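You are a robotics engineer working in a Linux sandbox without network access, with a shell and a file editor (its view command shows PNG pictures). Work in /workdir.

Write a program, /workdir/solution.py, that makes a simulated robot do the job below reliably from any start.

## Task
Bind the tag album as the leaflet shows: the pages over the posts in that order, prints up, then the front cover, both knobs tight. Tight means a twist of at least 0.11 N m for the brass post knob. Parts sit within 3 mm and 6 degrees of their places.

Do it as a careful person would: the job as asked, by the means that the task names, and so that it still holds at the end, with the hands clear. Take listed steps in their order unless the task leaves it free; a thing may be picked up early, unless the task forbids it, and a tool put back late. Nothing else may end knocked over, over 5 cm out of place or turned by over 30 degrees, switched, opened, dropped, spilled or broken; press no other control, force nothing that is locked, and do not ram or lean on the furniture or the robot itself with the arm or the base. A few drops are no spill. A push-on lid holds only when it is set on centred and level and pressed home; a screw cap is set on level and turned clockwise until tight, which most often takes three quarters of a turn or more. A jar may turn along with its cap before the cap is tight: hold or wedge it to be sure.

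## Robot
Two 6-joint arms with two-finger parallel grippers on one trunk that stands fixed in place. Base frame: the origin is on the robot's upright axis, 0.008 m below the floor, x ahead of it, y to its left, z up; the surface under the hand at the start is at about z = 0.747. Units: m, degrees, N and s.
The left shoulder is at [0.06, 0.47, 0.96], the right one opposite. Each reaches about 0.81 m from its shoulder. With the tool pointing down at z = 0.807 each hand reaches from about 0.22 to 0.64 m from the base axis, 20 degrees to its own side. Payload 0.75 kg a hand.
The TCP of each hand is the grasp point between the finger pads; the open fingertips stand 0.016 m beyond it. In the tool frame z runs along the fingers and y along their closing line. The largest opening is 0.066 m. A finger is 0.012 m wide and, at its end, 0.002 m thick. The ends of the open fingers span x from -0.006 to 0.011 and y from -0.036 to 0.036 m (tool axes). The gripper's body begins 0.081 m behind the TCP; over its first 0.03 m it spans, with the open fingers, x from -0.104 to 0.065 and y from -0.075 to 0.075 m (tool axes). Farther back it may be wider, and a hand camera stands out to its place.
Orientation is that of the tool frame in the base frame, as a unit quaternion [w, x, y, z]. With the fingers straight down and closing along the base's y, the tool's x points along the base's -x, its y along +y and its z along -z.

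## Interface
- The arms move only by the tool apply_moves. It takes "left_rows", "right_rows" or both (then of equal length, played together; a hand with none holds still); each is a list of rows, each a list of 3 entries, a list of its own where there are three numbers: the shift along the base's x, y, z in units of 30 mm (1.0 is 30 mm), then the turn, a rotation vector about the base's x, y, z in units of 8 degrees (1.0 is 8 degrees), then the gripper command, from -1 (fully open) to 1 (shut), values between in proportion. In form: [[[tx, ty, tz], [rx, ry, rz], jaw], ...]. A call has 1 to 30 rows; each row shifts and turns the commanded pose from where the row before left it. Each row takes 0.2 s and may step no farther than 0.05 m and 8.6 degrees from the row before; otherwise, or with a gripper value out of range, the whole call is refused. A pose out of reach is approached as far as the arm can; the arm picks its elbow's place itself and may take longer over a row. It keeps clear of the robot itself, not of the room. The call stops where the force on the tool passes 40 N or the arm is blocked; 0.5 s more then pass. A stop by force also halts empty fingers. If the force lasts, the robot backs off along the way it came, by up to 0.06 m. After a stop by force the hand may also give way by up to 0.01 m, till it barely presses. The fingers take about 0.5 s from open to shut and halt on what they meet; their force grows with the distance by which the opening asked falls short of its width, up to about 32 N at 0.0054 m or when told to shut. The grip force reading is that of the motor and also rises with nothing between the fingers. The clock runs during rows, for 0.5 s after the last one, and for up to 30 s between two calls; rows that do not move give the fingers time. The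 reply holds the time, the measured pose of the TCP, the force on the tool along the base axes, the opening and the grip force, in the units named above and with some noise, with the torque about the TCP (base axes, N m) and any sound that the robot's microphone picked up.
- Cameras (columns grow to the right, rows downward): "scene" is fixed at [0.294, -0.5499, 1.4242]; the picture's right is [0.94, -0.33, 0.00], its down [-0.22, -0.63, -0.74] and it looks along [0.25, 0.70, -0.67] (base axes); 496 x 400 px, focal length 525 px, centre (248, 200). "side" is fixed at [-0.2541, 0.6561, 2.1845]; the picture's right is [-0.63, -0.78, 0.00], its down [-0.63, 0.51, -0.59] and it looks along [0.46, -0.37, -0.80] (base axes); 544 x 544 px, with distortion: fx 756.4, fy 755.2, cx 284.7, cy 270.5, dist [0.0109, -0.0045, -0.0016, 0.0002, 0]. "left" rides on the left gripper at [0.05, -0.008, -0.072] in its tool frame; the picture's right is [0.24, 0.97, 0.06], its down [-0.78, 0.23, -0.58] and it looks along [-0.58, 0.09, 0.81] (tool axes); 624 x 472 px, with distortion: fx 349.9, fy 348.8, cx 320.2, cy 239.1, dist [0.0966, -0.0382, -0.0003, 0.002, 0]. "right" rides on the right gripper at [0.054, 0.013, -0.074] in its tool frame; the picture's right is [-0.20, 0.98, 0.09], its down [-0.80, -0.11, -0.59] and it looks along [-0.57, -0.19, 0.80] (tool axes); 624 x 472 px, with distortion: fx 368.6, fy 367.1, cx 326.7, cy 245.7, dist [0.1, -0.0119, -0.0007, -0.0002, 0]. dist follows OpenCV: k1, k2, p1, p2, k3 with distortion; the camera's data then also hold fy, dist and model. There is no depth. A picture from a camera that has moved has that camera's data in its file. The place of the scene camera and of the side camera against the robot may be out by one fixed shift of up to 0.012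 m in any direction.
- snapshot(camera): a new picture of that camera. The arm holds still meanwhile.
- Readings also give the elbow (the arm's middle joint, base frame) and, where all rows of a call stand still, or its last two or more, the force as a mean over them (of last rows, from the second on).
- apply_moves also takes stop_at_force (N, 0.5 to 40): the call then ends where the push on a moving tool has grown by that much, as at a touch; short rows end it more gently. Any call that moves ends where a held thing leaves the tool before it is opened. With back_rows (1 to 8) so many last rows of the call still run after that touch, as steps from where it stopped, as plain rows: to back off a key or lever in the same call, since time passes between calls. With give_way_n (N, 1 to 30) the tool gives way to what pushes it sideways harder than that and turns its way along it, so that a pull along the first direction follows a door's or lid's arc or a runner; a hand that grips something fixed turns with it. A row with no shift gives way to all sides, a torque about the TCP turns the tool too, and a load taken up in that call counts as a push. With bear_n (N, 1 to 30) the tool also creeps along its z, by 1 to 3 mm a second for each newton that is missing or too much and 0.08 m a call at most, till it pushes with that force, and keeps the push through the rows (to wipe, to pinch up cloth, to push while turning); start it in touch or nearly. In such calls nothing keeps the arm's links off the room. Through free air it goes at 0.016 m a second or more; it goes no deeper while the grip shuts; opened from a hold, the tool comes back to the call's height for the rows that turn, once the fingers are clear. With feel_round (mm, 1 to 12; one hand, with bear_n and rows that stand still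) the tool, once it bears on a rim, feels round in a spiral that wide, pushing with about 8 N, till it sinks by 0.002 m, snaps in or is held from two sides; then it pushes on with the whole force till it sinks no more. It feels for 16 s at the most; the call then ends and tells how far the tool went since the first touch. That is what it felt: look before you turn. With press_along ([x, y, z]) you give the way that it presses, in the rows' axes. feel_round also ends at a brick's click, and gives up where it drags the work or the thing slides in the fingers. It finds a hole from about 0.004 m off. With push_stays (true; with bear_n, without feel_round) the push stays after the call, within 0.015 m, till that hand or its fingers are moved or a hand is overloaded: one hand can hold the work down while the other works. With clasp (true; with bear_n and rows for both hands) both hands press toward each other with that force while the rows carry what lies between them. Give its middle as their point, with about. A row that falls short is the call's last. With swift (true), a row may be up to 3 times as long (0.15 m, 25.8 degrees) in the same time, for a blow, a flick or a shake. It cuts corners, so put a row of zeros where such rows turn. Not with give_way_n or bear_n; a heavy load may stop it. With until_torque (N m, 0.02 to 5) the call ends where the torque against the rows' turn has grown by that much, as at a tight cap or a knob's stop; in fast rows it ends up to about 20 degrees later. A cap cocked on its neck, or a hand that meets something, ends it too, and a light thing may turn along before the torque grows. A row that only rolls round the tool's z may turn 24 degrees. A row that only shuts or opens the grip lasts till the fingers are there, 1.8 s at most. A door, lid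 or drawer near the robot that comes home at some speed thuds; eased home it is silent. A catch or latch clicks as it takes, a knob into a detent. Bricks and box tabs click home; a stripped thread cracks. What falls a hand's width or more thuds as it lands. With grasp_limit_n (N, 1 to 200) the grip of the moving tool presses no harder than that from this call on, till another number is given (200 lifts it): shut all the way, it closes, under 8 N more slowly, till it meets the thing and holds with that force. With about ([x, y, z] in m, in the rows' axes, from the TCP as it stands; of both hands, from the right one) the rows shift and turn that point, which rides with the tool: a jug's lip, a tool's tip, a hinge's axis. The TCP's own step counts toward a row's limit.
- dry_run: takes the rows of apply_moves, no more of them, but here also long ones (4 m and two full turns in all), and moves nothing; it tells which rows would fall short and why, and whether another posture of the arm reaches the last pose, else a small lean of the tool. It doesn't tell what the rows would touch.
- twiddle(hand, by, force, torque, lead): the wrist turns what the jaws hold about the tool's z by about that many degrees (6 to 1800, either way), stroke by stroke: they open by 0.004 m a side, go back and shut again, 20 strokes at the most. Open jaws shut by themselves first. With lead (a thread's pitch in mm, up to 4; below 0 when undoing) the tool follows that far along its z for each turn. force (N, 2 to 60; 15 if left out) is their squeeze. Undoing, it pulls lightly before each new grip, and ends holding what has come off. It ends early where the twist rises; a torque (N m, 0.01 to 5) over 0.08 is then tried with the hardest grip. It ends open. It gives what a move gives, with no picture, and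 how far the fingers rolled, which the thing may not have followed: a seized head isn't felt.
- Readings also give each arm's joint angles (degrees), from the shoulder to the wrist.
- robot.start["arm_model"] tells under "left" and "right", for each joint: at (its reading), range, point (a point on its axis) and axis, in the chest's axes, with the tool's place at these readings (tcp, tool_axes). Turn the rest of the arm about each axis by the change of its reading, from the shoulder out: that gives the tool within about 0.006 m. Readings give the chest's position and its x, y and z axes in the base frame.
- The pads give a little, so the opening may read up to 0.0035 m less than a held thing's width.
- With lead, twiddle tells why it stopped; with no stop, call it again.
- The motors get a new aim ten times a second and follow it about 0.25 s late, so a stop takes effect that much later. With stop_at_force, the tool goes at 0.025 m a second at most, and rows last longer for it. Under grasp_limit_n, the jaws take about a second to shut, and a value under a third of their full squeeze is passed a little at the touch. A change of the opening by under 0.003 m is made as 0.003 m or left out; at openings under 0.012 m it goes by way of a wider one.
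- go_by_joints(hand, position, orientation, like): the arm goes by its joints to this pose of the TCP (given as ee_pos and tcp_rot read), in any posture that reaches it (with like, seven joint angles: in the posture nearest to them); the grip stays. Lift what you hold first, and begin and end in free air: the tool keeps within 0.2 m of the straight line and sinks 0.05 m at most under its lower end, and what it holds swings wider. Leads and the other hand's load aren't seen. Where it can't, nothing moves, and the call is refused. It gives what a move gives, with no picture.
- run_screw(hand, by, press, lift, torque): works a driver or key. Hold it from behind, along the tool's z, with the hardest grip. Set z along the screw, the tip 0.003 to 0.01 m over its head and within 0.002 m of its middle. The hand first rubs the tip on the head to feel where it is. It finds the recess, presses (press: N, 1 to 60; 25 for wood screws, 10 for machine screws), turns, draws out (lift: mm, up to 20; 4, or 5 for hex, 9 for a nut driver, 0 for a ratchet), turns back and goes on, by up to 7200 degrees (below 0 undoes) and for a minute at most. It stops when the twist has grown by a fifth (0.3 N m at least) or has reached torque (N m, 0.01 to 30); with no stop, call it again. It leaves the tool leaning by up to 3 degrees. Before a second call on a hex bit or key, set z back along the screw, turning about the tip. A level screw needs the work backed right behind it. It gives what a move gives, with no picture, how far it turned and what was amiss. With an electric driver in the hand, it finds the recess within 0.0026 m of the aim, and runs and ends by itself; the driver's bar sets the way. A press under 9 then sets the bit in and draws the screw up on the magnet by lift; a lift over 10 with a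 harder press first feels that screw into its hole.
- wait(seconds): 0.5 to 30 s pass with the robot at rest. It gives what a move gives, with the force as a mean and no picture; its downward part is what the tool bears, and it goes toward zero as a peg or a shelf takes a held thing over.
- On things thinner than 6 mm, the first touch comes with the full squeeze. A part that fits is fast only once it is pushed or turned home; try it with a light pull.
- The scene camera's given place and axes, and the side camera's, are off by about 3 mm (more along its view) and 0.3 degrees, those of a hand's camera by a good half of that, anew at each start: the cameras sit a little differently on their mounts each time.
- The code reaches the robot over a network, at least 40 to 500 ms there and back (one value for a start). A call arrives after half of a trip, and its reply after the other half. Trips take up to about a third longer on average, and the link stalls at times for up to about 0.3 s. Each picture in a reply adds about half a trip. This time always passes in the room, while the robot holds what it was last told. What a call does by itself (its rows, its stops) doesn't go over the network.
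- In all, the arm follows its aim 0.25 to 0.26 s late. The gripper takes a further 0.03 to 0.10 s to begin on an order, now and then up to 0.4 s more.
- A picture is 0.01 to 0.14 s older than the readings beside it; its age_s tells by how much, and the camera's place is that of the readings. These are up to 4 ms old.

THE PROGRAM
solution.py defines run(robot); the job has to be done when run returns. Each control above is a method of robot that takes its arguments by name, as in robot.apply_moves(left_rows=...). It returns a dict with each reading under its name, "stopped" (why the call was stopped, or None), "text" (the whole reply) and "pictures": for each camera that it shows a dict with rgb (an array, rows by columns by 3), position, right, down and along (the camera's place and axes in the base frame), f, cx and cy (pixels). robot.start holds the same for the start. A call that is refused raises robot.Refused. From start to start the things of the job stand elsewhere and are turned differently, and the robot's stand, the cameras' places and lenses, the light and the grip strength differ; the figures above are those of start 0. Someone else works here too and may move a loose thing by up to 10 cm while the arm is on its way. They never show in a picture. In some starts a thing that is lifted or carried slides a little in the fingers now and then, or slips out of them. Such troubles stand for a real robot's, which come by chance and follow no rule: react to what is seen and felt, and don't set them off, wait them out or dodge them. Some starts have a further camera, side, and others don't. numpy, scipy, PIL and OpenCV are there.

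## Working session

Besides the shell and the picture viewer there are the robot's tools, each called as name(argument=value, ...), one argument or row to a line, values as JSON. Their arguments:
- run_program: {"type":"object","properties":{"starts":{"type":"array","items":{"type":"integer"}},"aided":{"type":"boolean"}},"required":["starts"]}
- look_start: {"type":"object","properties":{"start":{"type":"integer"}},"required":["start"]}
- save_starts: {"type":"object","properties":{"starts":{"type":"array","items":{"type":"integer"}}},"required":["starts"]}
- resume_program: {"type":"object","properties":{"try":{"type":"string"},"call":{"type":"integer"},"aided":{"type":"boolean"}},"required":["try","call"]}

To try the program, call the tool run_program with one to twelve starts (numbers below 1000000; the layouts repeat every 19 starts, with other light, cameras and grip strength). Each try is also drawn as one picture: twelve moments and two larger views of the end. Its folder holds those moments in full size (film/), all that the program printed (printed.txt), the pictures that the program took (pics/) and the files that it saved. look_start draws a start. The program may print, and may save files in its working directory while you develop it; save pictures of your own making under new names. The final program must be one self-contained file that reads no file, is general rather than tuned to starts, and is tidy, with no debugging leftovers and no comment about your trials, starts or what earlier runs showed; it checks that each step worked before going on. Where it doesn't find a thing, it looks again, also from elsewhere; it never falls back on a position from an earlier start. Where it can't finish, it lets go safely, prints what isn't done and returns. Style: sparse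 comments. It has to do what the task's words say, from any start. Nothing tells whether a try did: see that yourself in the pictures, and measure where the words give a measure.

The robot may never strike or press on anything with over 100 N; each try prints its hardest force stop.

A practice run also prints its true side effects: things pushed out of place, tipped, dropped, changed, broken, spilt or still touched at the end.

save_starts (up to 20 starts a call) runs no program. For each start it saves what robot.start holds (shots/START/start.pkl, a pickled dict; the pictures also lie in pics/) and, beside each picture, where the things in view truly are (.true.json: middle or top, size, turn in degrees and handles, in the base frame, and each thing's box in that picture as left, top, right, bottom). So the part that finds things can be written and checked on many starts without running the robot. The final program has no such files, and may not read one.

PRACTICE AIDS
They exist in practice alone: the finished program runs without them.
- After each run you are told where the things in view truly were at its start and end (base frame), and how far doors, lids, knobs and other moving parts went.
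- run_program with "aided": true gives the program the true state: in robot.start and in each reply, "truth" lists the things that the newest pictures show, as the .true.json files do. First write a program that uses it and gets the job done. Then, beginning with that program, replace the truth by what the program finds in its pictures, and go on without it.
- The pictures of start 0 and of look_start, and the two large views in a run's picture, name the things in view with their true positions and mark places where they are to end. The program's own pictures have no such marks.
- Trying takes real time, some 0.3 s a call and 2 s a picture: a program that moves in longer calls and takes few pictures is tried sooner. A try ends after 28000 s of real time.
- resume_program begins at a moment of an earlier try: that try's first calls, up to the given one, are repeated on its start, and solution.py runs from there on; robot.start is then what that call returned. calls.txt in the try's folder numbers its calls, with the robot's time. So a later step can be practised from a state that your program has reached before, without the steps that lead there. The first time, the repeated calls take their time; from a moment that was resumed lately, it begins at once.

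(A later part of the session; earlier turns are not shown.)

View /workdir/v/a.png

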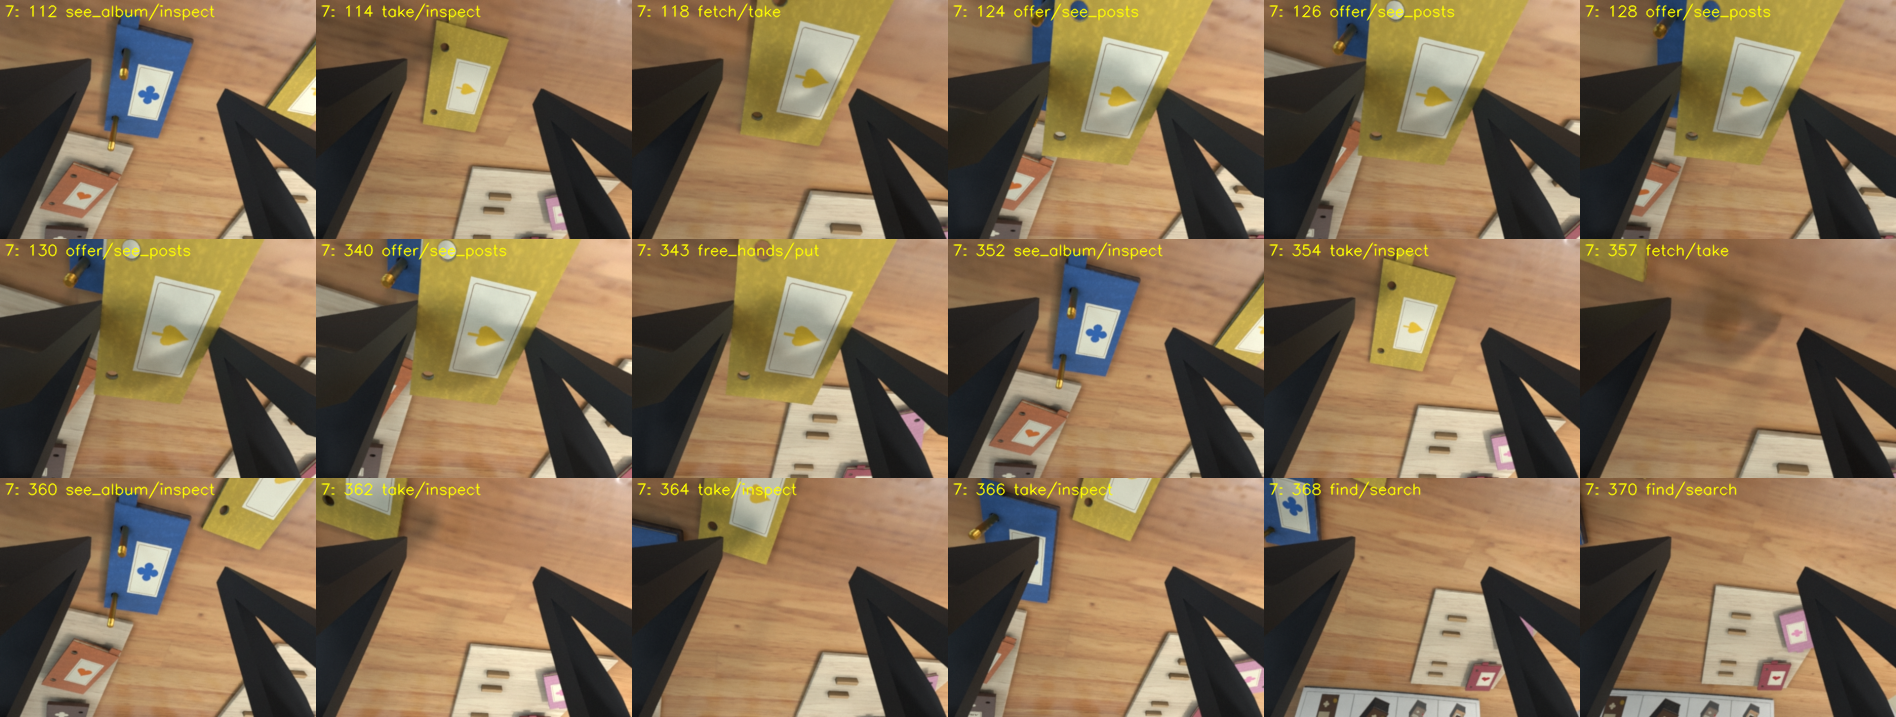

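```bash
cd /workdir && wc -l src/*.py && cat src/a_base.py src/b_vision.py
```

```text
   93 src/a_base.py
  400 src/b_vision.py
  294 src/c_arm.py
  107 src/d_scene.py
  302 src/e_bench.py
  203 src/f_hands.py
  310 src/g_job.py
 1709 total
"""Binds the tag album: pages in the leaflet's order, the front cover, then both knobs."""
import itertools
from types import SimpleNamespace

import cv2
import numpy as np
from scipy.ndimage import gaussian_filter1d
from scipy.optimize import least_squares, linear_sum_assignment
from scipy.spatial.transform import Rotation

MM = 1e-3
DEG = np.pi / 180
X, Y, Z = np.eye(3)
DOWN = np.diag([-1.0, 1.0, -1.0])


class Trouble(Exception):
    """A step did not work out."""


# ---------------------------------------------------------------- geometry

def rot(v):
    return cv2.Rodrigues(np.asarray(v, float))[0]


def rotvec(R):
    return Rotation.from_matrix(R).as_rotvec()


def pose(R=np.eye(3), p=(0, 0, 0)):
    T = np.eye(4)
    T[:3, :3], T[:3, 3] = R, p
    return T


def shift(x=0.0, y=0.0, z=0.0):
    return pose(p=(x, y, z))


def raised(T, dz):
    return shift(z=dz) @ T


def inv(T):
    return pose(T[:3, :3].T, -T[:3, :3].T @ T[:3, 3])


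def apply(T, P):
    return np.asarray(P) @ T[:3, :3].T + T[:3, 3]


def twist(d):
    return pose(rot(d[3:]), d[:3])


def untwist(T):
    return np.r_[T[:3, 3], rotvec(T[:3, :3])]


def step_to(A, B):
    """The shift and the turn, in base axes, that lead from one pose to another."""
    return np.r_[B[:3, 3] - A[:3, 3], rotvec(B[:3, :3] @ A[:3, :3].T)]


def norm(v):
    return np.linalg.norm(v, axis=-1)


def unit(v):
    return v / (norm(v)[..., None] + 1e-12)


def wrap(a):
    return (a + np.pi) % (2 * np.pi) - np.pi


def yaw_of(T):
    return np.arctan2(T[1, 0] - T[0, 1], T[0, 0] + T[1, 1])


def tilt_of(T):
    return np.arccos(np.clip(T[2, 2], -1, 1))


def flat(p, yaw):
    return pose(rot(Z * yaw), p)


def ring(n):
    a = np.arange(n) * 2 * np.pi / n
    return np.c_[np.cos(a), np.sin(a), np.zeros(n)]


# ---------------------------------------------------------------- the parts' proportions
# Lengths are nominal; the common scale of the parts is measured at each start.
# A part's frame lies in the middle of its top face, with the holes toward -x.

HUES = {'blue': -116, 'purple': -72, 'pink': -15, 'red': 21, 'orange': 54, 'yellow': 83, 'green': 173}
HOLES = np.array([[-18.5, 31, 0], [-18.5, -31, 0]]) * MM
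HOLE_R, POST_R, POST_H = 3.3 * MM, 2.5 * MM, 44.3 * MM
TAB, INK = 7.5 * MM, 0.4 * MM
RIM, PRINT, BORE = range(3)


def outline(x0, x1, y0, y1, step):
    """Points round a rectangle, and their outward normals."""
    corners = np.array([[x0, y0, 0], [x1, y0, 0], [x1, y1, 0], [x0, y1, 0]])
    P, N = [], []
    for a, b in zip(corners, np.roll(corners, -1, 0)):
        n = int(norm(b - a) / step)
        P.append(a + (b - a) * ((np.arange(n) + 1) / (n + 1))[:, None])
        N.append(np.tile(np.cross(unit(b - a), Z), (n, 1)))
    return corners, np.vstack(P), np.vstack(N)


class Shape:
    """Edges of a flat part; every normal points away from the part's own colour."""

    def __init__(self, width, length, thick, label=None, clover=None):
        self.half = np.array([width, length]) * MM / 2
        self.thick = thick * MM
        self.layered = label is not None and clover is None
        w, l = self.half
        self.body = np.array(list(itertools.product((-w, w), (-l, l + TAB * self.layered), (0, -self.thick))))
        _, P, N = outline(-w, w, -l, l, 2.5 * MM)
        edges = [(P, N, RIM)]
        face = np.array(list(itertools.product(np.linspace(-w + 4 * MM, w - 3 * MM, 8),
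                                               np.linspace(-l + 4 * MM, l - 4 * MM, 14), [0])))
        plain = norm(face[:, None] - HOLES).min(1) > 6 * MM
        self.label = None
        if label is not None:
            box = np.array(label) * MM
            self.label, P, N = outline(*box, 2 * MM)
            edges.append((P, -N, PRINT))
            self.white = (P - N * 3.5 * MM)[::2]
            plain &= ~np.all((face[:, :2] > box[::2] - 2 * MM) & (face[:, :2] < box[1::2] + 2 * MM), 1)
            edges += [(h + ring(12) * HOLE_R, -ring(12), BORE) for h in HOLES]
        if clover is not None:
            middle = np.r_[clover, 0] * MM
            plain &= norm(face - middle) > 11 * MM
            for d in ring(4):
                arc = ring(12)[ring(12) @ d > 0.3]
                edges.append((middle + d * 5.3 * MM + arc * 3.95 * MM, -arc, PRINT))
        self.face = face[plain]
        self.P = np.vstack([e[0] for e in edges])
        self.N = np.vstack([e[1] for e in edges])
        self.kind = np.concatenate([np.full(len(e[0]), e[2]) for e in edges])


PAGE = Shape(54, 96, 4, label=(-8, 20.3, -25.1, 25.1))
FRONT = Shape(56, 98, 5, label=(-10, 24.3, 0.9, 23.1), clover=(7.1, -20))
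BACK = Shape(55.2, 97, 5)


def turned(*profile):
    return np.vstack([ring(24) * r + Z * z for r, z in profile])


def post_bodies(base, top=POST_H):
    return [h + turned((POST_R, base), (POST_R, top - 1.2 * MM), (1.4 * MM, top)) for h in HOLES]


KNOB = SimpleNamespace(half=np.full(2, 8.2 * MM), thick=14 * MM,
                       body=turned((6.6, -14), (8.2, -12.4), (8.2, -2.4), (6.8, 0)) * MM)


# ---------------------------------------------------------------- pictures

def slack(across, up, tilt, turn):
    """How far a fit may stray from its guess, in mm and degrees."""
    return np.array([across * MM, across * MM, up * MM, tilt * DEG, tilt * DEG, turn * DEG])


FREE = slack(20, 20, 15, 15)


class View:
    def __init__(self, pic):
        self.rgb = np.ascontiguousarray(pic['rgb'])
        self.img = cv2.GaussianBlur(self.rgb.astype(np.float32), (0, 0), 0.6)
        self.size = np.array(self.rgb.shape[1::-1])
        self.f = np.array([pic['f'], pic.get('fy', pic['f'])])
        self.c = np.array([pic['cx'], pic['cy']]) - 0.5
        self.dist = np.array(pic.get('dist', np.zeros(5)), float)
        self.K = np.array([[self.f[0], 0, self.c[0]], [0, self.f[1], self.c[1]], [0, 0, 1]])
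        axes = Rotation.from_matrix(np.c_[pic['right'], pic['down'], pic['along']]).as_matrix()
        self.T = pose(axes, pic['position'])
        self.hidden = np.zeros(self.rgb.shape[:2], np.uint8)
        r, g, b = cv2.split(self.img + 3)
        self.brass = np.maximum(1 - b / np.minimum((r + g) / 2, 1.35 * np.minimum(r, g)), 0.1)

    def pix(self, P):
        """Pixels of points that are given in the camera's frame."""
        n = np.clip(P[..., :2] / np.maximum(P[..., 2:], 1e-4), -20, 20)
        x, y = n[..., 0], n[..., 1]
        r = np.minimum(x * x + y * y, 1.6)
        k1, k2, p1, p2, k3 = self.dist
        bend = np.stack([2 * p1 * x * y + p2 * (r + 2 * x * x), p1 * (r + 2 * y * y) + 2 * p2 * x * y], -1)
        return (n * (1 + r * (k1 + r * (k2 + r * k3)))[..., None] + bend) * self.f + self.c

    def rays(self, uv):
        n = cv2.undistortPoints(np.asarray(uv, float).reshape(-1, 1, 2), self.K, self.dist)[:, 0]
        return np.c_[n, np.ones(len(n))]

    def sample(self, uv, img=None):
        img = self.img if img is None else img
        grid = uv.reshape(uv.shape[0], -1, 2).astype(np.float32)
        got = cv2.remap(img, grid, None, cv2.INTER_LINEAR, borderMode=cv2.BORDER_REPLICATE)
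        return got.reshape(uv.shape[:-1] + img.shape[2:])

    def shows(self, uv, hidden=None):
        inside = np.all((uv > 3) & (uv < self.size - 4), -1)
        ij = np.clip(np.rint(uv), 0, self.size - 1).astype(int)
        return inside & ((self.hidden if hidden is None else hidden)[ij[..., 1], ij[..., 0]] == 0)

    def blot(self, mask, P, margin):
        hull = cv2.convexHull(np.rint(self.pix(P)).astype(np.int32))
        cv2.fillConvexPoly(mask, hull, 1)
        cv2.polylines(mask, [hull], True, 1, 2 * int(margin) + 1)


def tint(rgb):
    """Two colour ratios that shade leaves alone, and the log brightness."""
    L = np.log(np.asarray(rgb, np.float32) + 8)
    return np.stack([L[..., 0] - L[..., 1], (L[..., 0] + L[..., 1]) / 2 - L[..., 2], L.mean(-1)], -1)


def hue(tone):
    return np.arctan2(tone[..., 1], tone[..., 0])


def likeness(rgb, colour):
    a, b = tint(rgb), tint(colour)
    spread = 0.08 + 0.15 * norm(b[..., :2])
    d = (norm(a[..., :2] - b[..., :2]) / spread) ** 2 + ((a[..., 2] - b[..., 2]) / 0.3) ** 2
    return 1 / (1 + d * d / 4)


def peak(values, at):
    """Sub-sample places of the row maxima next to the given indices."""
    rows = np.arange(len(values))
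    at = np.clip(at, 1, values.shape[1] - 2)
    for _ in range(2):
        step = np.argmax([values[rows, at], values[rows, at - 1], values[rows, at + 1]], 0)
        at = np.clip(at + np.array([0, -1, 1])[step], 1, values.shape[1] - 2)
    a, b, c = values[rows, at - 1], values[rows, at], values[rows, at + 1]
    return at + np.clip((a - c) / np.minimum(2 * (a - 2 * b + c), -1e-9), -0.5, 0.5)


def seek_edges(view, uv, normal, reach, colour):
    """How far along each normal the colour ends, and how clearly."""
    step = max(0.5, reach / 12)
    t = np.arange(-int(reach / step) - 5, int(reach / step) + 6) * step
    line = uv[:, None] + t[:, None] * normal[:, None]
    side = normal[:, None, ::-1] * [1.3, -1.3]
    profile = (view.sample(line - side) + view.sample(line) + view.sample(line + side)) / 3
    slope = norm(gaussian_filter1d(profile, 1.2, axis=1, order=1)) / (np.mean(colour) + 20)
    like = likeness(profile, colour)
    inner, outer = np.roll(like, 4, 1), np.roll(like, -4, 1)
    score = slope / (slope + 0.06) * (0.03 + inner) * (1.25 - outer) * view.shows(line)
    score[:, :5] = score[:, -5:] = 0
    at = np.argmax(score / (1 + (t / reach) ** 2), 1)
    return t[0] + peak(slope, at) * step, score[np.arange(len(at)), at]


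def edge_rows(view, T, P, N, along):
    """Pixels, picture normals and pose derivatives of edge points."""
    C = apply(T, P)
    uv = view.pix(C)
    D = np.stack([(view.pix(C + T[:3, k] * 1e-5) - uv) / 1e-5 for k in range(3)], -1)
    normal = unit(np.einsum('nij,nj->ni', D, along))[:, ::-1] * [1, -1]
    G = np.einsum('ni,nij->nj', normal, D)
    sign = np.sign(np.sum(G * N, 1))[:, None]
    return uv, normal * sign, np.c_[G, np.cross(P, G)] * sign


class Fit:
    """A flat part's pose in a camera's frame, fitted to its edges."""

    def __init__(self, view, shape, T, reaches=(14, 8, 5, 3, 2.5), posts=0.0, loose=FREE):
        self.shape, self.T, self.good, self.share, self.count = shape, T, False, 0.0, 0
        self.white = self.tint = None
        prior = np.diag(1 / loose ** 2)
        for reach in reaches:
            eye = inv(self.T)[:3, 3]
            hidden = view.hidden
            if posts:
                hidden = hidden.copy()
                for P in post_bodies(0, posts):
                    view.blot(hidden, apply(self.T, P), 3)
            face = view.pix(apply(self.T, shape.face))
            face = face[view.shows(face, hidden)]
            if eye[2] < 8 * MM or len(face) < 6:
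                return
            self.colour = np.median(view.sample(face), 0)
            P, N = shape.P.copy(), shape.N
            walled = (shape.kind != PRINT) & (np.sum((eye - P) * N, 1) > 0)
            trust = np.where(walled & (shape.layered | (shape.kind == BORE)), 0.3, 1.0)
            if not shape.layered:
                P[walled & (shape.kind == RIM), 2] = -shape.thick
            uv, normal, J = edge_rows(view, self.T, P, N, np.cross(Z, N))
            seen = view.shows(uv, hidden)
            if reach > 6:
                seen &= shape.kind != BORE
            if seen.sum() < 25:
                return
            J, kind = J[seen], shape.kind[seen]
            gap, clear = seek_edges(view, uv[seen], normal[seen], reach, self.colour)
            weight = trust[seen] * np.minimum(clear / 0.25, 1)
            back, d = untwist(inv(self.T) @ T), np.zeros(6)
            for width in (1, 0.6, 0.35, 0.25):
                w = weight / (1 + ((gap - J @ d) / (reach * width)) ** 2) ** 2 * (2.5 / reach) ** 2
                self.info = J.T @ (J * w[:, None])
                d = np.linalg.solve(self.info + prior, J.T @ (w * gap) + prior @ back)
            self.T = self.T @ twist(d)
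        hit = (np.abs(gap - J @ d) < 1.2) & (clear > 0.08)
        self.count, self.share, self.shown = int(hit.sum()), hit.mean(), seen.mean()
        shares = [hit[kind == k].mean() for k in (RIM, PRINT) if np.sum(kind == k) > 12]
        self.good = self.count >= 40 and self.share > 0.6 and min(shares, default=0) > 0.45
        if shape.label is not None:
            white = view.pix(apply(self.T, shape.white))
            white = white[view.shows(white, hidden)]
            if len(white) > 5:
                self.white = np.median(view.sample(white), 0)
                self.tint = tint(self.colour * 200 / (self.white + 1)) - tint([200, 200, 200])
                self.good &= norm(self.tint[:2]) > 0.11 if shape.layered else self.tint[2] < -0.2


def quads(channel, least):
    """Four-cornered bright patches of a one-channel picture, at many thresholds."""
    found = []
    low, high = np.percentile(channel, [3, 99.9])
    for level in np.linspace(low, high, 26)[1:-1]:
        contours, tree = cv2.findContours((channel > level).astype(np.uint8), cv2.RETR_CCOMP, cv2.CHAIN_APPROX_SIMPLE)
        for contour, links in zip(contours, tree[0] if contours else ()):
            if links[3] >= 0 or len(contour) < 4:
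                continue
            area = cv2.contourArea(contour)
            if not least < area < channel.size / 4:
                continue
            hull = cv2.convexHull(contour)
            if len(hull) < 4 or area < 0.75 * cv2.contourArea(hull):
                continue
            quad = cv2.approxPolyN(hull.astype(np.float32), 4).reshape(-1, 2)
            if len(quad) == 4 and cv2.contourArea(hull) > 0.88 * cv2.contourArea(quad):
                if cv2.contourArea(quad, True) > 0:
                    quad = quad[::-1]
                if all(norm(quad[:, None] - other).min(1).max() > 2 + 0.04 * area ** 0.5 for other in found):
                    found.append(quad.astype(float))
    return found


def quad_poses(view, quad, corners):
    rays = view.rays(quad)[:, :2]
    for k in range(4):
        n, turns, places, errors = cv2.solvePnPGeneric(corners, np.roll(rays, k, 0), np.eye(3), None,
                                                       flags=cv2.SOLVEPNP_IPPE)
        for turn, place, error in zip(turns, places, np.ravel(errors)):
            if error * view.f[0] < 1.5 + 0.01 * norm(quad[0] - quad[2]):
                yield pose(rot(turn.ravel()), place.ravel())


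def find_prints(view, most_tilt=35 * DEG):
    """Every page or front cover whose label is in full view."""
    fits = []
    for quad in quads(np.sqrt(view.img.min(2)), 150):
        if not view.shows(quad.mean(0)):
            continue
        for shape in (PAGE, FRONT):
            for T in quad_poses(view, quad, shape.label):
                if tilt_of(view.T @ T) > most_tilt or norm(T[:3, 3]) > 0.45:
                    continue
                face = view.pix(apply(T, shape.face))
                face = face[view.shows(face)]
                if len(face) < 15:
                    continue
                colours = view.sample(face)
                colour = np.median(colours, 0)
                white = np.median(view.sample(view.pix(apply(T, shape.white))), 0)
                if likeness(colours, colour).mean() > 0.55 and np.min(colour / (white + 1)) < 0.88:
                    fits.append(Fit(view, shape, T, (7, 5, 3, 2.5)))
    kept = []
    for fit in sorted((f for f in fits if f.good and f.white is not None), key=lambda f: -f.share):
        if all(norm(unit(fit.T[:3, 3]) - unit(k.T[:3, 3])) * k.T[2, 3] > 20 * MM for k in kept):
            kept.append(fit)
    return kept


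def silhouette(view, T, body):
    """Evenly spaced points on a convex body's outline, with their outward and tangent directions."""
    uv = view.pix(apply(T, body))
    hull = cv2.convexHull(uv.astype(np.float32), returnPoints=False).ravel()
    loop = np.r_[hull, hull[0]]
    run = np.r_[0, np.cumsum(norm(np.diff(uv[loop], axis=0)))]
    at = np.linspace(0, run[-1], 48, endpoint=False)
    P = np.stack([np.interp(at, run, column) for column in body[loop].T], 1)
    return P, P - body.mean(0), np.roll(P, -1, 0) - np.roll(P, 1, 0)


class BrassFit:
    """The pose of brass bodies in the base frame, fitted to their outlines in one or more views."""

    def __init__(self, views, bodies, T, loose, reaches=(12, 8, 5, 3, 3)):
        self.T, self.good, self.share = T, False, 0.0
        prior = np.diag(1 / np.r_[loose, 0.5] ** 2)
        for reach in reaches:
            rows = [self.edges(view, body, reach) for view in views for body in bodies]
            J, gap, drop, seen = (np.concatenate(column) for column in zip(*rows))
            back, d = np.r_[untwist(inv(self.T) @ T), 0], np.zeros(7)
            for width in (1, 0.6, 0.35, 0.3):
                w = seen * np.clip(drop / 0.25, 0, 1) ** 2 / (1 + ((gap - J @ d) / (reach * width)) ** 2) ** 2 / reach
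                d = np.linalg.solve(J.T @ (J * w[:, None]) + prior, J.T @ (w * gap) + prior @ back)
            self.T = self.T @ twist(d[:6])
        hit = seen & (np.abs(gap - J @ d) < 1.3) & (drop > 0.07)
        hits, shown = (x.reshape(len(views), len(bodies), -1).sum((0, 2)) for x in (hit, seen))
        self.hits, self.share, self.swell = hits, hits.sum() / max(shown.sum(), 1), d[6]
        self.good = hits.min() >= 12 and self.share > 0.4 and abs(self.swell) < 2.5

    def edges(self, view, body, reach):
        T = inv(view.T) @ self.T
        uv, normal, J = edge_rows(view, T, *silhouette(view, T, body))
        t = np.arange(-reach - 2, reach + 2.1, 0.5)
        line = uv[:, None] + t[:, None] * normal[:, None]
        brass = view.sample(line, view.brass)
        drop = -7 * gaussian_filter1d(brass, 1.5, axis=1, order=1) * view.shows(line)
        drop *= np.clip(np.roll(brass, 4, 1) * 5 - 1.6, 0.2, 1)
        at = np.argmax(drop / (1 + (t / reach) ** 2), 1)
        seen = view.shows(uv) & (apply(T, body)[:, 2].min() > 0.01)
        return np.c_[J, np.ones(len(J))], t[0] + peak(drop, at) * 0.5, drop[np.arange(len(at)), at], seen


def brass_spots(view):
    """Rays, in the base frame, to the middles of small brass-coloured patches, with the patches' sizes."""
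    spots = []
    for level in (0.8, 0.72, 0.64, 0.56, 0.48, 0.4):
        _, _, stats, middles = cv2.connectedComponentsWithStats(((view.brass > level) & (view.hidden == 0)).astype(np.uint8))
        for area, uv in zip(stats[1:, cv2.CC_STAT_AREA], middles[1:]):
            if 20 < area < 5000:
                spots = [s for s in spots if norm(s[0] - uv) > 4] + [(uv, area)]
    spots.sort(key=lambda s: -s[1])
    return [(view.T[:3, :3] @ view.rays(uv)[0], area / view.f[0] ** 2) for uv, area in spots[:40]]


def brass_share(view, P):
    """How much of the patch that these points span is brass-coloured."""
    mask = np.zeros_like(view.hidden)
    view.blot(mask, apply(inv(view.T), P), 0)
    return np.sum((view.brass > 0.5) & (mask > view.hidden)) / max(mask.sum(), 1)


def drawings(view, middle):
    """Places and colours of the drawings on a sheet that leans back about this point."""
    grain, up = 1.5 * MM, np.array([0.59, 0, 0.81])
    rows, columns = np.mgrid[-170:170, -260:260] * grain
    uv = view.pix(apply(inv(view.T), middle - columns[..., None] * Y - rows[..., None] * up))
    sheet = view.sample(uv) + 1
    lines = np.ones((1, 51)), np.ones((67, 1)), np.eye(41)
    paper = np.min([cv2.morphologyEx(cv2.blur(sheet, (5, 5)), cv2.MORPH_CLOSE, np.uint8(line)) for line in lines], 0)
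    sheet = sheet / cv2.blur(paper, (5, 5))
    places, tones = [], []
    for level in (0.78, 0.7, 0.62):
        ink = ((cv2.blur(sheet, (3, 3)).min(2) < level) & view.shows(uv)).astype(np.uint8)
        ink = cv2.morphologyEx(ink, cv2.MORPH_CLOSE, np.ones((3, 3)))
        ink = cv2.morphologyEx(ink, cv2.MORPH_OPEN, np.ones((3, 3)))
        _, labels, stats, middles = cv2.connectedComponentsWithStats(ink)
        for k, (_, top, width, height, area) in enumerate(stats):
            if 250 < area < 2500 and max(width, height) < 75 and all(norm(middles[k] * grain - p) > 0.04 for p in places):
                upper = slice(top, top + height * 2 // 5)
                tints = tint(200 * sheet[upper][labels[upper] == k])[:, :2]
                places.append(middles[k] * grain)
                tones.append(np.median(tints[norm(tints) >= np.median(norm(tints))], 0))
    return np.array(places), np.array(tones)


def page_order(view, middle, hues):
    """Indices of these hues in the order of the leaflet's steps 2 to 8, if the picture shows them all."""
    places, tones = drawings(view, middle)
    cells = np.array([divmod(step, 4) for step in range(1, 8)])
    best, order = 48 * DEG, None
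    for first, last in itertools.permutations(places, 2):
        across = (last - first) / 3
        if not (0.065 < across[0] < 0.14 and abs(across[1]) < 0.03):
            continue
        expected = first + (cells - [1, 0]) @ [across[::-1] * [-0.9, 0.9], across]
        gaps = norm(expected[:, None] - places)
        shown = tones[gaps.argmin(1)]
        if gaps.min(1).max() < 0.3 * across[0] and norm(shown).min() > 0.2:
            misses = np.abs(wrap(hue(shown)[:, None] - hues))
            steps, pages = linear_sum_assignment(misses ** 2)
            if misses[steps, pages].max() < best:
                best, order = misses[steps, pages].max(), pages.tolist()
    return order
```

```bash
cd /workdir && cat src/c_arm.py src/d_scene.py
```

```text
# ---------------------------------------------------------------- the arms

JOINTS = [0, 1, 3, 4, 5, 6]
SHOULDER, WRIST = 1, [3, 4, 5]
FRICTION = np.array([0.18, 1.27, 0.4, 0.15, 0.22, 0.16]) * DEG
SCATTER = np.array([0.1, 0.2, 0.2, 0.1, 0.15, 0.1]) * DEG
REACH, OPEN, TIP = 0.583, 66 * MM, 16 * MM
TIPS = Z * TIP
STIFFNESS = 150
STILL = [[0, 0, 0], [0, 0, 0]]
# Sections through a finger: z, half width, inner face and outer face.
FINGER = np.array([(16.3, 4.8, 0, 2), (-29, 17.5, 3, 17), (-36, 23, 4, 22), (-50, 28, 5, 32)]) * MM
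# Corners of the hand with a page in it, and the front and top of the robot's own base plate with a margin.
HAND = np.array([*itertools.product((-58, 58), (-36, 36), (16,)), *itertools.product((-104, 65), (-75, 75), (-81, -111))]) * MM
PLATE_X, PLATE_Z = 0.178, 0.865


class Halted(Trouble):
    """A move was cut short."""


def hand_pose(p, yaw=0.0, lean=0.0):
    """Fingers down, turned by yaw and leaning so that they point away from the camera."""
    return pose(rot(Z * yaw) @ rot(-Y * lean) @ DOWN, p)


def heading(T):
    return np.arctan2(-T[0, 1], T[1, 1])


class Arm:
    """One arm. Joint values are readings; poses are true ones, after the calibration."""

    def __init__(self, robot, side):
        start, model = robot.start, robot.start['arm_model'][side]
        self.robot, self.side, self.other = robot, side, None
        chest = np.round(start['chest position'], 3)
        self.q0 = np.array(model['at'])[JOINTS] * DEG
        self.range = np.array(model['range'])[JOINTS] * DEG
        self.points = np.array(model['point'])[JOINTS] + chest
        self.axes = unit(np.array(model['axis'])[JOINTS])
        self.T0 = pose(Rotation.from_matrix(np.transpose(model['tool_axes'])).as_matrix(), model['tcp'] + chest)
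        self.shoulder, self.wrist = self.points[1], apply(inv(self.T0), self.points[4])
        self.sign = np.sign(self.shoulder[1])
        self.offset, self.mount_error = np.zeros(6), np.zeros(6)
        self.read(start)
        self.lens = View(robot.snapshot(camera=side)['pictures'][side])
        self.mount = inv(self.at()) @ self.lens.T
        self.mask_margin = 14
        self.command, self.opening, self.queue = self.q.copy(), OPEN, []
        self.load, self.held, self.levels = None, None, []
        # Lag filter: errors of the commanded pose (6), sag gains (3) and a local joint bias (6).
        self.lag = np.r_[np.zeros(6), np.array([-3.2, -1.0, 0.5]) * DEG, np.zeros(6)]
        self.lag_cov = np.diag(np.r_[np.zeros(6), np.array([0.7, 1.2, 1.0]) * DEG, SCATTER] ** 2)
        self.lose_command()

    def chain(self, q):
        """The model's tool pose, Jacobian and joint points at these angles."""
        T, A, P = np.eye(4), np.zeros((6, 3)), np.zeros((6, 3))
        for j, (axis, point) in enumerate(zip(self.axes, self.points)):
            A[j], P[j] = T[:3, :3] @ axis, apply(T, point)
            R = rot(axis * (q[j] - self.q0[j]))
            T = T @ pose(R, point - R @ point)
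        T = T @ self.T0
        return T, np.vstack([np.cross(A, T[:3, 3] - P).T, A.T]), P

    def at(self, q=None):
        return self.chain((self.q if q is None else q) + self.offset)[0]

    def tips(self):
        return apply(self.at(), TIPS)

    def eye(self):
        return self.mount @ twist(self.mount_error)

    def stretch(self, T):
        return norm(apply(T, self.wrist) - self.shoulder)

    def within_reach(self, T):
        out = apply(T, self.wrist) - self.shoulder
        beyond = norm(out[:2]) - np.sqrt(max(REACH ** 2 - out[2] ** 2, 0))
        return shift(*(-unit(out[:2]) * max(beyond, 0))) @ T

    def solve(self, T, q=None):
        """Joint readings for a true pose."""
        fresh = q is None
        if fresh:
            out, out0 = apply(T, self.wrist) - self.shoulder, self.points[4] - self.shoulder
            swing = wrap(np.arctan2(out[1], out[0]) - np.arctan2(out0[1], out0[0]))
            q = np.r_[self.q0[0] + swing * self.axes[0, 2], np.array([35, 70, 0, 75, 0]) * DEG]
            F, J, _ = self.chain(q)
            q[5] = wrap(heading(T) - heading(F)) * np.sign(J[5, 5])
        for _ in range(40):
            F, J, _ = self.chain(q + self.offset)
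            miss = step_to(F, T)
            if np.abs(miss).max() < 1e-5:
                return np.r_[q[:5], wrap(q[5])] if fresh else q
            step = np.linalg.solve(J.T @ J + 1e-7 * np.eye(6), J.T @ miss)
            q = q + step * min(1, 0.3 / np.abs(step).max())
            q[2] = max(q[2], 15 * DEG)
        raise Trouble(f'a pose is out of the {self.side} arm\'s reach')

    def can(self, T):
        x, _, z = apply(T, HAND).T
        if self.stretch(T) > REACH + 1e-4 or np.any((x < PLATE_X) & (z < PLATE_Z)):
            return False
        try:
            q = self.solve(T)
        except Trouble:
            return False
        spare = np.array([5, 1, 5, 10, 6, 18]) * DEG
        return bool(np.all((q > self.range[:, 0] + spare) & (q < self.range[:, 1] - spare)) and q[4] > 15 * DEG)

    def read(self, reply):
        """Takes the joints from all the rounded readings together."""
        q = np.array(reply[f'{self.side}_joint angles'])[JOINTS] * DEG
        F, J, P = self.chain(q)
        R = Rotation.from_quat(np.roll(reply[f'{self.side}_tcp_rot'], -1)).as_matrix()
        elbow = np.zeros((3, 6))
        elbow[:, :2] = np.cross(J[3:, :2].T, P[2] - P[:2]).T
        rounding = np.repeat([1.5e-4, 8e-4, 3e-4, 7e-4, 7e-4], 3)
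        miss = np.r_[reply[f'{self.side}_ee_pos'] - F[:3, 3], rotvec(R @ F[:3, :3].T),
                     reply[f'{self.side}_elbow'] - P[2], np.zeros(6)]
        rows = np.vstack([J, elbow, np.eye(6)]) / rounding[:, None]
        self.q = q + np.linalg.lstsq(rows, miss / rounding, rcond=None)[0]
        self.width = reply[f'{self.side}_grip_width']
        self.torque = -R[:, 2] @ reply[f'{self.side}_ft_torque']

    def lag_rows(self, q):
        """How the filter's states add to command minus reading."""
        F, J, P = self.chain(q)
        A = J[3:].T
        arm, tool = np.sum(np.cross(P[4] - P, Z) * A, 1), A @ np.cross(F[:3, 2], Z) * 0.1
        sag = np.zeros((6, 3))
        sag[[1, 2, 4], [0, 1, 2]] = -arm[1], -arm[2] - 0.6 * tool[2], -tool[4]
        axes = np.eye(6)
        axes[3:, 3:] = F[:3, :3]
        return np.hstack([-np.linalg.solve(J, axes), sag, np.eye(6)])

    def lose_command(self):
        self.command = self.q + self.lag_rows(self.q) @ self.lag
        self.lag_cov[:6] = self.lag_cov[:, :6] = 0
        self.lag_cov[:6, :6] = np.diag(np.r_[np.array([4, 4, 10]) * MM, np.full(3, DEG)] ** 2)
        self.queue = []

    def learn(self, before, way):
        """Updates the lag filter after a move through free air."""
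        fade = np.r_[np.ones(9), np.full(6, np.exp(-norm(self.q - before) / (25 * DEG) - 0.03))]
        self.lag *= fade
        P = self.lag_cov * np.outer(fade, fade) + np.diag((1 - fade ** 2) * np.r_[np.zeros(9), 1.3 * SCATTER] ** 2)
        H = self.lag_rows(self.q)
        miss = self.command - self.q - FRICTION * way - H @ self.lag
        noise = np.where(way == 0, 3 * FRICTION + 0.5 * DEG, SCATTER) ** 2
        gain = P @ H.T @ np.linalg.inv(H @ P @ H.T + np.diag(noise))
        self.lag += gain @ miss
        self.lag_cov = P - gain @ H @ P
        self.command = self.command - H[:, :6] @ self.lag[:6]
        self.lag[:6] = 0

    def plan(self, path, speed=1.0, rest=1):
        """Queues rows along these joint values, each joint led by its friction."""
        last = self.q
        self.before, self.way = self.q, np.zeros(6)
        for q in path:
            self.way = np.where(np.abs(q - last) > 0.02 * DEG, np.sign(q - last), self.way)
            goal, last = q + self.lag_rows(q) @ self.lag + FRICTION * self.way, q
            for n in itertools.count(1):
                poses = [self.chain(c)[0] for c in np.linspace(self.command, goal, n + 1)]
                steps = np.array([step_to(a, b).reshape(2, 3) for a, b in zip(poses, poses[1:])])
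                if np.all(norm(steps) < [0.045 * speed, 8.4 * DEG]):
                    break
            self.queue += [[(p / 0.03).tolist(), (r / (8 * DEG)).tolist()] for p, r in steps]
            self.command = goal
        self.queue += [STILL] * rest

    def play(self, touching=False, **options):
        """Plays the queued rows, together with any that the other arm has waiting."""
        arms = [arm for arm in (self, self.other) if arm.queue]
        while any(arm.queue for arm in arms):
            n = min(30, max(len(arm.queue) for arm in arms))
            rows = {}
            for arm in arms:
                jaw = float(np.clip(1 - 2 * arm.opening / OPEN, -1, 1))
                rows[f'{arm.side}_rows'] = [row + [jaw] for row in (arm.queue + [STILL] * n)[:n]]
                arm.queue = arm.queue[n:]
            reply = self.robot.apply_moves(**rows, **options)
            self.read(reply)
            self.other.read(reply)
            if reply['stopped']:
                for arm in arms:
                    arm.lose_command()
                raise Halted(f'the {self.side} arm was stopped: {reply["stopped"]}')
        for arm in arms:
            if arm is not self or not touching:
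                arm.learn(arm.before, arm.way)

    def follow(self, path, speed=1.0, touching=False, rest=2, **options):
        self.plan(path, speed, rest)
        self.play(touching, **options)

    def route(self, *goals):
        """Joint values along straight lines through these poses, turning the way the wrist allows."""
        path = [self.q]
        for goal in goals:
            here, J, _ = self.chain(path[-1] + self.offset)
            rough = (self.solve(goal) - path[-1])[[0, 5]] @ np.sign(J[5, [0, 5]])
            turn = rough + wrap(heading(goal) - heading(here) - rough)
            tip = rotvec(rot(-Z * turn) @ goal[:3, :3] @ here[:3, :3].T)
            line = goal[:3, 3] - here[:3, 3]
            n = int(max(norm(line) / 0.038, np.hypot(turn, norm(tip)) / (8 * DEG))) + 1
            for a in np.arange(1, n) / n:
                T = pose(rot(Z * turn * a) @ rot(tip * a) @ here[:3, :3], here[:3, 3] + line * a)
                path.append(self.solve(self.within_reach(T), path[-1]))
            path.append(self.solve(goal, path[-1]))
        return path[1:]

    def go(self, *goals, speed=1.0, touching=False):
        if self.queue:
            self.play()
        self.follow(self.route(*goals), speed, touching)

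    def grip(self, opening, force=None):
        self.opening = opening
        self.queue.append(STILL)
        self.play(True, **({} if force is None else {'grasp_limit_n': force}))

    def swung(self, q, point, z):
        """These joints, with the shoulder alone turned till a point of the tool is at height z."""
        q = q.copy()
        for _ in range(3):
            F, J, P = self.chain(q + self.offset)
            p = apply(F, point)
            q[SHOULDER] += (z - p[2]) / np.cross(J[3:, SHOULDER], p - P[SHOULDER])[2]
        return q

    def above(self, T, point, height):
        return self.at(self.swung(self.solve(T), point, apply(T, point)[2] + height))

    def aim(self, T, point, within, turn=1 * DEG, tries=7):
        """Trims the wrist, so that a swing of the shoulder brings the point to where T has it."""
        goal = apply(T, point)
        for n in range(tries + 1):
            F, J, P = self.chain(self.swung(self.q, point, goal[2]) + self.offset)
            p = apply(F, point)
            miss = np.r_[(goal - p)[:2], wrap(heading(T) - heading(F))]
            if n == tries or norm(miss / [within, within, turn]) < 1 + 0.1 * n:
                return miss
            A = J[3:, WRIST].T
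            trim = np.zeros(6)
            trim[WRIST] = np.linalg.solve(np.vstack([np.cross(A, p - P[WRIST]).T[:2], A[:, 2]]), miss)
            share = np.abs(trim[WRIST]) / [within / 0.2, within / 0.2, turn]
            trim[WRIST] *= (share > 0.5) | (share == share.max())
            # Small steps stick, so each joint takes a run-up.
            run_up = self.q + trim - np.sign(trim) * np.maximum(np.abs(trim), 1.3 * DEG)
            self.follow([run_up, run_up, self.q + trim])

    def swing(self, point, z, touching=False, stir=0.0):
        """Swings the shoulder till the point is at height z, stirs it round there and tells how far it got."""
        goal = self.swung(self.q, point, z)
        path = list(np.linspace(self.q, goal, int(abs(goal - self.q)[SHOULDER] / (0.6 * DEG)) + 2)[1:])
        if stir:
            path += [goal + np.r_[0, 0, 0, d] * stir / 0.2 for d in ring(8)] + [goal]
        self.follow(path, touching=touching)
        return apply(self.at(), point)[2]

    def press(self, force, q=None):
        """Leans on what the hand rests on with about this force, from these joints if they are given."""
        q = self.q if q is None else np.r_[q[:5], self.q[5]]
        depth = force * norm((self.tips() - self.shoulder)[:2]) ** 2 / STIFFNESS
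        self.follow([self.swung(q, TIPS, self.tips()[2] - depth)], touching=True, rest=0)

    def roll(self, angle, step=23 * DEG, **options):
        n = int(abs(angle) / step) + 1
        turn = self.chain(self.command)[1][3:, 5] * angle / n
        self.command = self.command + np.r_[np.zeros(5), angle]
        self.queue += [[[0, 0, 0], (turn / (8 * DEG)).tolist()]] * n
        self.play(True, **options)

    def blot_fingers(self, view, width):
        back = inv(self.eye())
        for side in (-1, 1):
            cuts = [[(x, side * (width / 2 + y), z) for x in (-half, half) for y in faces] for z, half, *faces in FINGER]
            for a, b in zip(cuts, cuts[1:]):
                view.blot(view.hidden, apply(back, a + b), self.mask_margin)

    def look(self):
        view = View(self.robot.snapshot(camera=self.side)['pictures'][self.side])
        F, J, _ = self.chain(self.q)
        self.q = self.q + np.linalg.solve(J, step_to(F, view.T @ inv(self.mount)))
        view.T, view.arm = self.at() @ self.eye(), self
        self.blot_fingers(view, self.width)
        return view


# ---------------------------------------------------------------- the parts' places and the calibration

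LEVEL = [0, 1, 2, 5]
FIRST_LOOK = shift(0.54, -0.28, 0.76)


def adjoint(T):
    A = np.zeros((6, 6))
    A[:3, :3] = A[3:, 3:] = T[:3, :3]
    A[:3, 3:] = np.cross(T[:3, 3], T[:3, :3].T).T
    return A


def scaled(T, factor):
    return pose(T[:3, :3], T[:3, 3] * factor)


def levelled(T):
    return flat(T[:3, 3], yaw_of(T))


def fit_weights(fit):
    """Square root of a fit's information, allowing for some play in the camera's place."""
    A = adjoint(inv(fit.T)) * np.repeat([0.2 * MM, 0.07 * DEG], 3)
    return np.linalg.cholesky(np.linalg.inv(1.5 * np.linalg.inv(fit.info + np.eye(6)) + A @ A.T)).T


class Part:
    def __init__(self, shape, T, name=None):
        self.shape, self.T, self.name, self.lost = shape, FIRST_LOOK if T is None else T, name, T is None
        self.tints, self.sights, self.snags = [], [], []

    @property
    def tint(self):
        return np.median(self.tints, 0)

    def unlike(self, tone):
        """How far a tint is from the part's; the hue of a pale colour counts for less."""
        own = self.tint
        return np.hypot(np.sqrt(norm(own[:2]) * norm(tone[:2])) * wrap(hue(tone) - hue(own)), 0.3 * (own[2] - tone[2]))


class Scene:
    def __init__(self, arms):
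        self.arms, self.scale, self.parts, self.sightings = arms, 1.0, [], []

    def placed(self, view, fit):
        return view.T @ scaled(fit.T, self.scale)

    def seen(self, view, T):
        return scaled(inv(view.T) @ T, 1 / self.scale)

    def resting(self, view, fit, z=None):
        """The level pose, at height z if that is known, that suits a fit best."""
        T = self.placed(view, fit)
        level = flat(np.r_[T[:2, 3], T[2, 3] if z is None else z], yaw_of(T))
        free, L, d = LEVEL if z is None else [0, 1, 5], fit_weights(fit), np.zeros(6)
        d[free] = np.linalg.lstsq(L[:, free], L @ untwist(inv(level) @ T), rcond=None)[0]
        return level @ twist(d)

    def note(self, arm, view, fits):
        """Adds the parts in a picture to the calibration."""
        for fit in fits:
            T = self.placed(view, fit)
            if fit.share < 0.75 or tilt_of(T) > 12 * DEG:
                continue
            same = [p for p in self.parts if p.shape is fit.shape and (p.shape is FRONT or p.unlike(fit.tint) < 0.17)
                    and norm(p.T[:2, 3] - T[:2, 3]) < 0.06 and abs(wrap(yaw_of(p.T) - yaw_of(T))) < 15 * DEG]
            if not same:
                same = [Part(fit.shape, levelled(T))]
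                self.parts += same
            same[0].tints.append(fit.tint)
            self.sightings.append((arm, arm.q, same[0], fit.T, fit_weights(fit)))
        self.adjust()

    def adjust(self):
        """Fits joint offsets, camera mounts, the parts' scale and their places to all sightings."""
        spread = np.r_[np.array([1, 0.7, 0.7, 3, 2, 2]) * DEG, np.full(3, 2 * MM), np.full(3, 0.2 * DEG)]
        spread = np.r_[spread, spread, 0.05, np.ones(4 * len(self.parts))]
        for width in (100, 30, 10, 5, 4):
            H = np.diag(1 / spread ** 2)
            now = [np.r_[arm.offset, arm.mount_error] for arm in self.arms]
            g = -H @ np.r_[now[0], now[1], self.scale - 1, np.zeros(4 * len(self.parts))]
            self.misfits = []
            for arm, q, part, T, L in self.sightings:
                F, J, P = arm.chain(q + arm.offset)
                camera = F @ arm.eye()
                a, k = 12 * self.arms.index(arm), 25 + 4 * self.parts.index(part)
                A = np.zeros((6, len(g)))
                A[:, a:a + 6] = adjoint(inv(part.T)) @ np.vstack([np.cross(P, J[3:].T).T, J[3:]])
                A[:, a + 6:a + 12] = adjoint(inv(part.T) @ camera)
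                A[:3, 24] = T[:3, :3].T @ T[:3, 3]
                A[LEVEL, range(k, k + 4)] = -1
                miss, A = L @ untwist(inv(camera @ scaled(T, self.scale)) @ part.T), L @ A
                weight = 1 / (1 + miss @ miss / width ** 2)
                H += weight * A.T @ A
                g += weight * A.T @ miss
                self.misfits.append(norm(miss))
            d = np.linalg.solve(H, g)
            for arm, step in zip(self.arms, d[:24].reshape(2, 12)):
                arm.offset, arm.mount_error = arm.offset + step[:6], arm.mount_error + step[6:]
            self.scale += d[24]
            for part, step in zip(self.parts, d[25:].reshape(-1, 4)):
                part.T = part.T @ flat(step[:3], step[3])
        self.doubt = np.sqrt(np.diag(np.linalg.inv(H)))[:24].reshape(2, 12)
```

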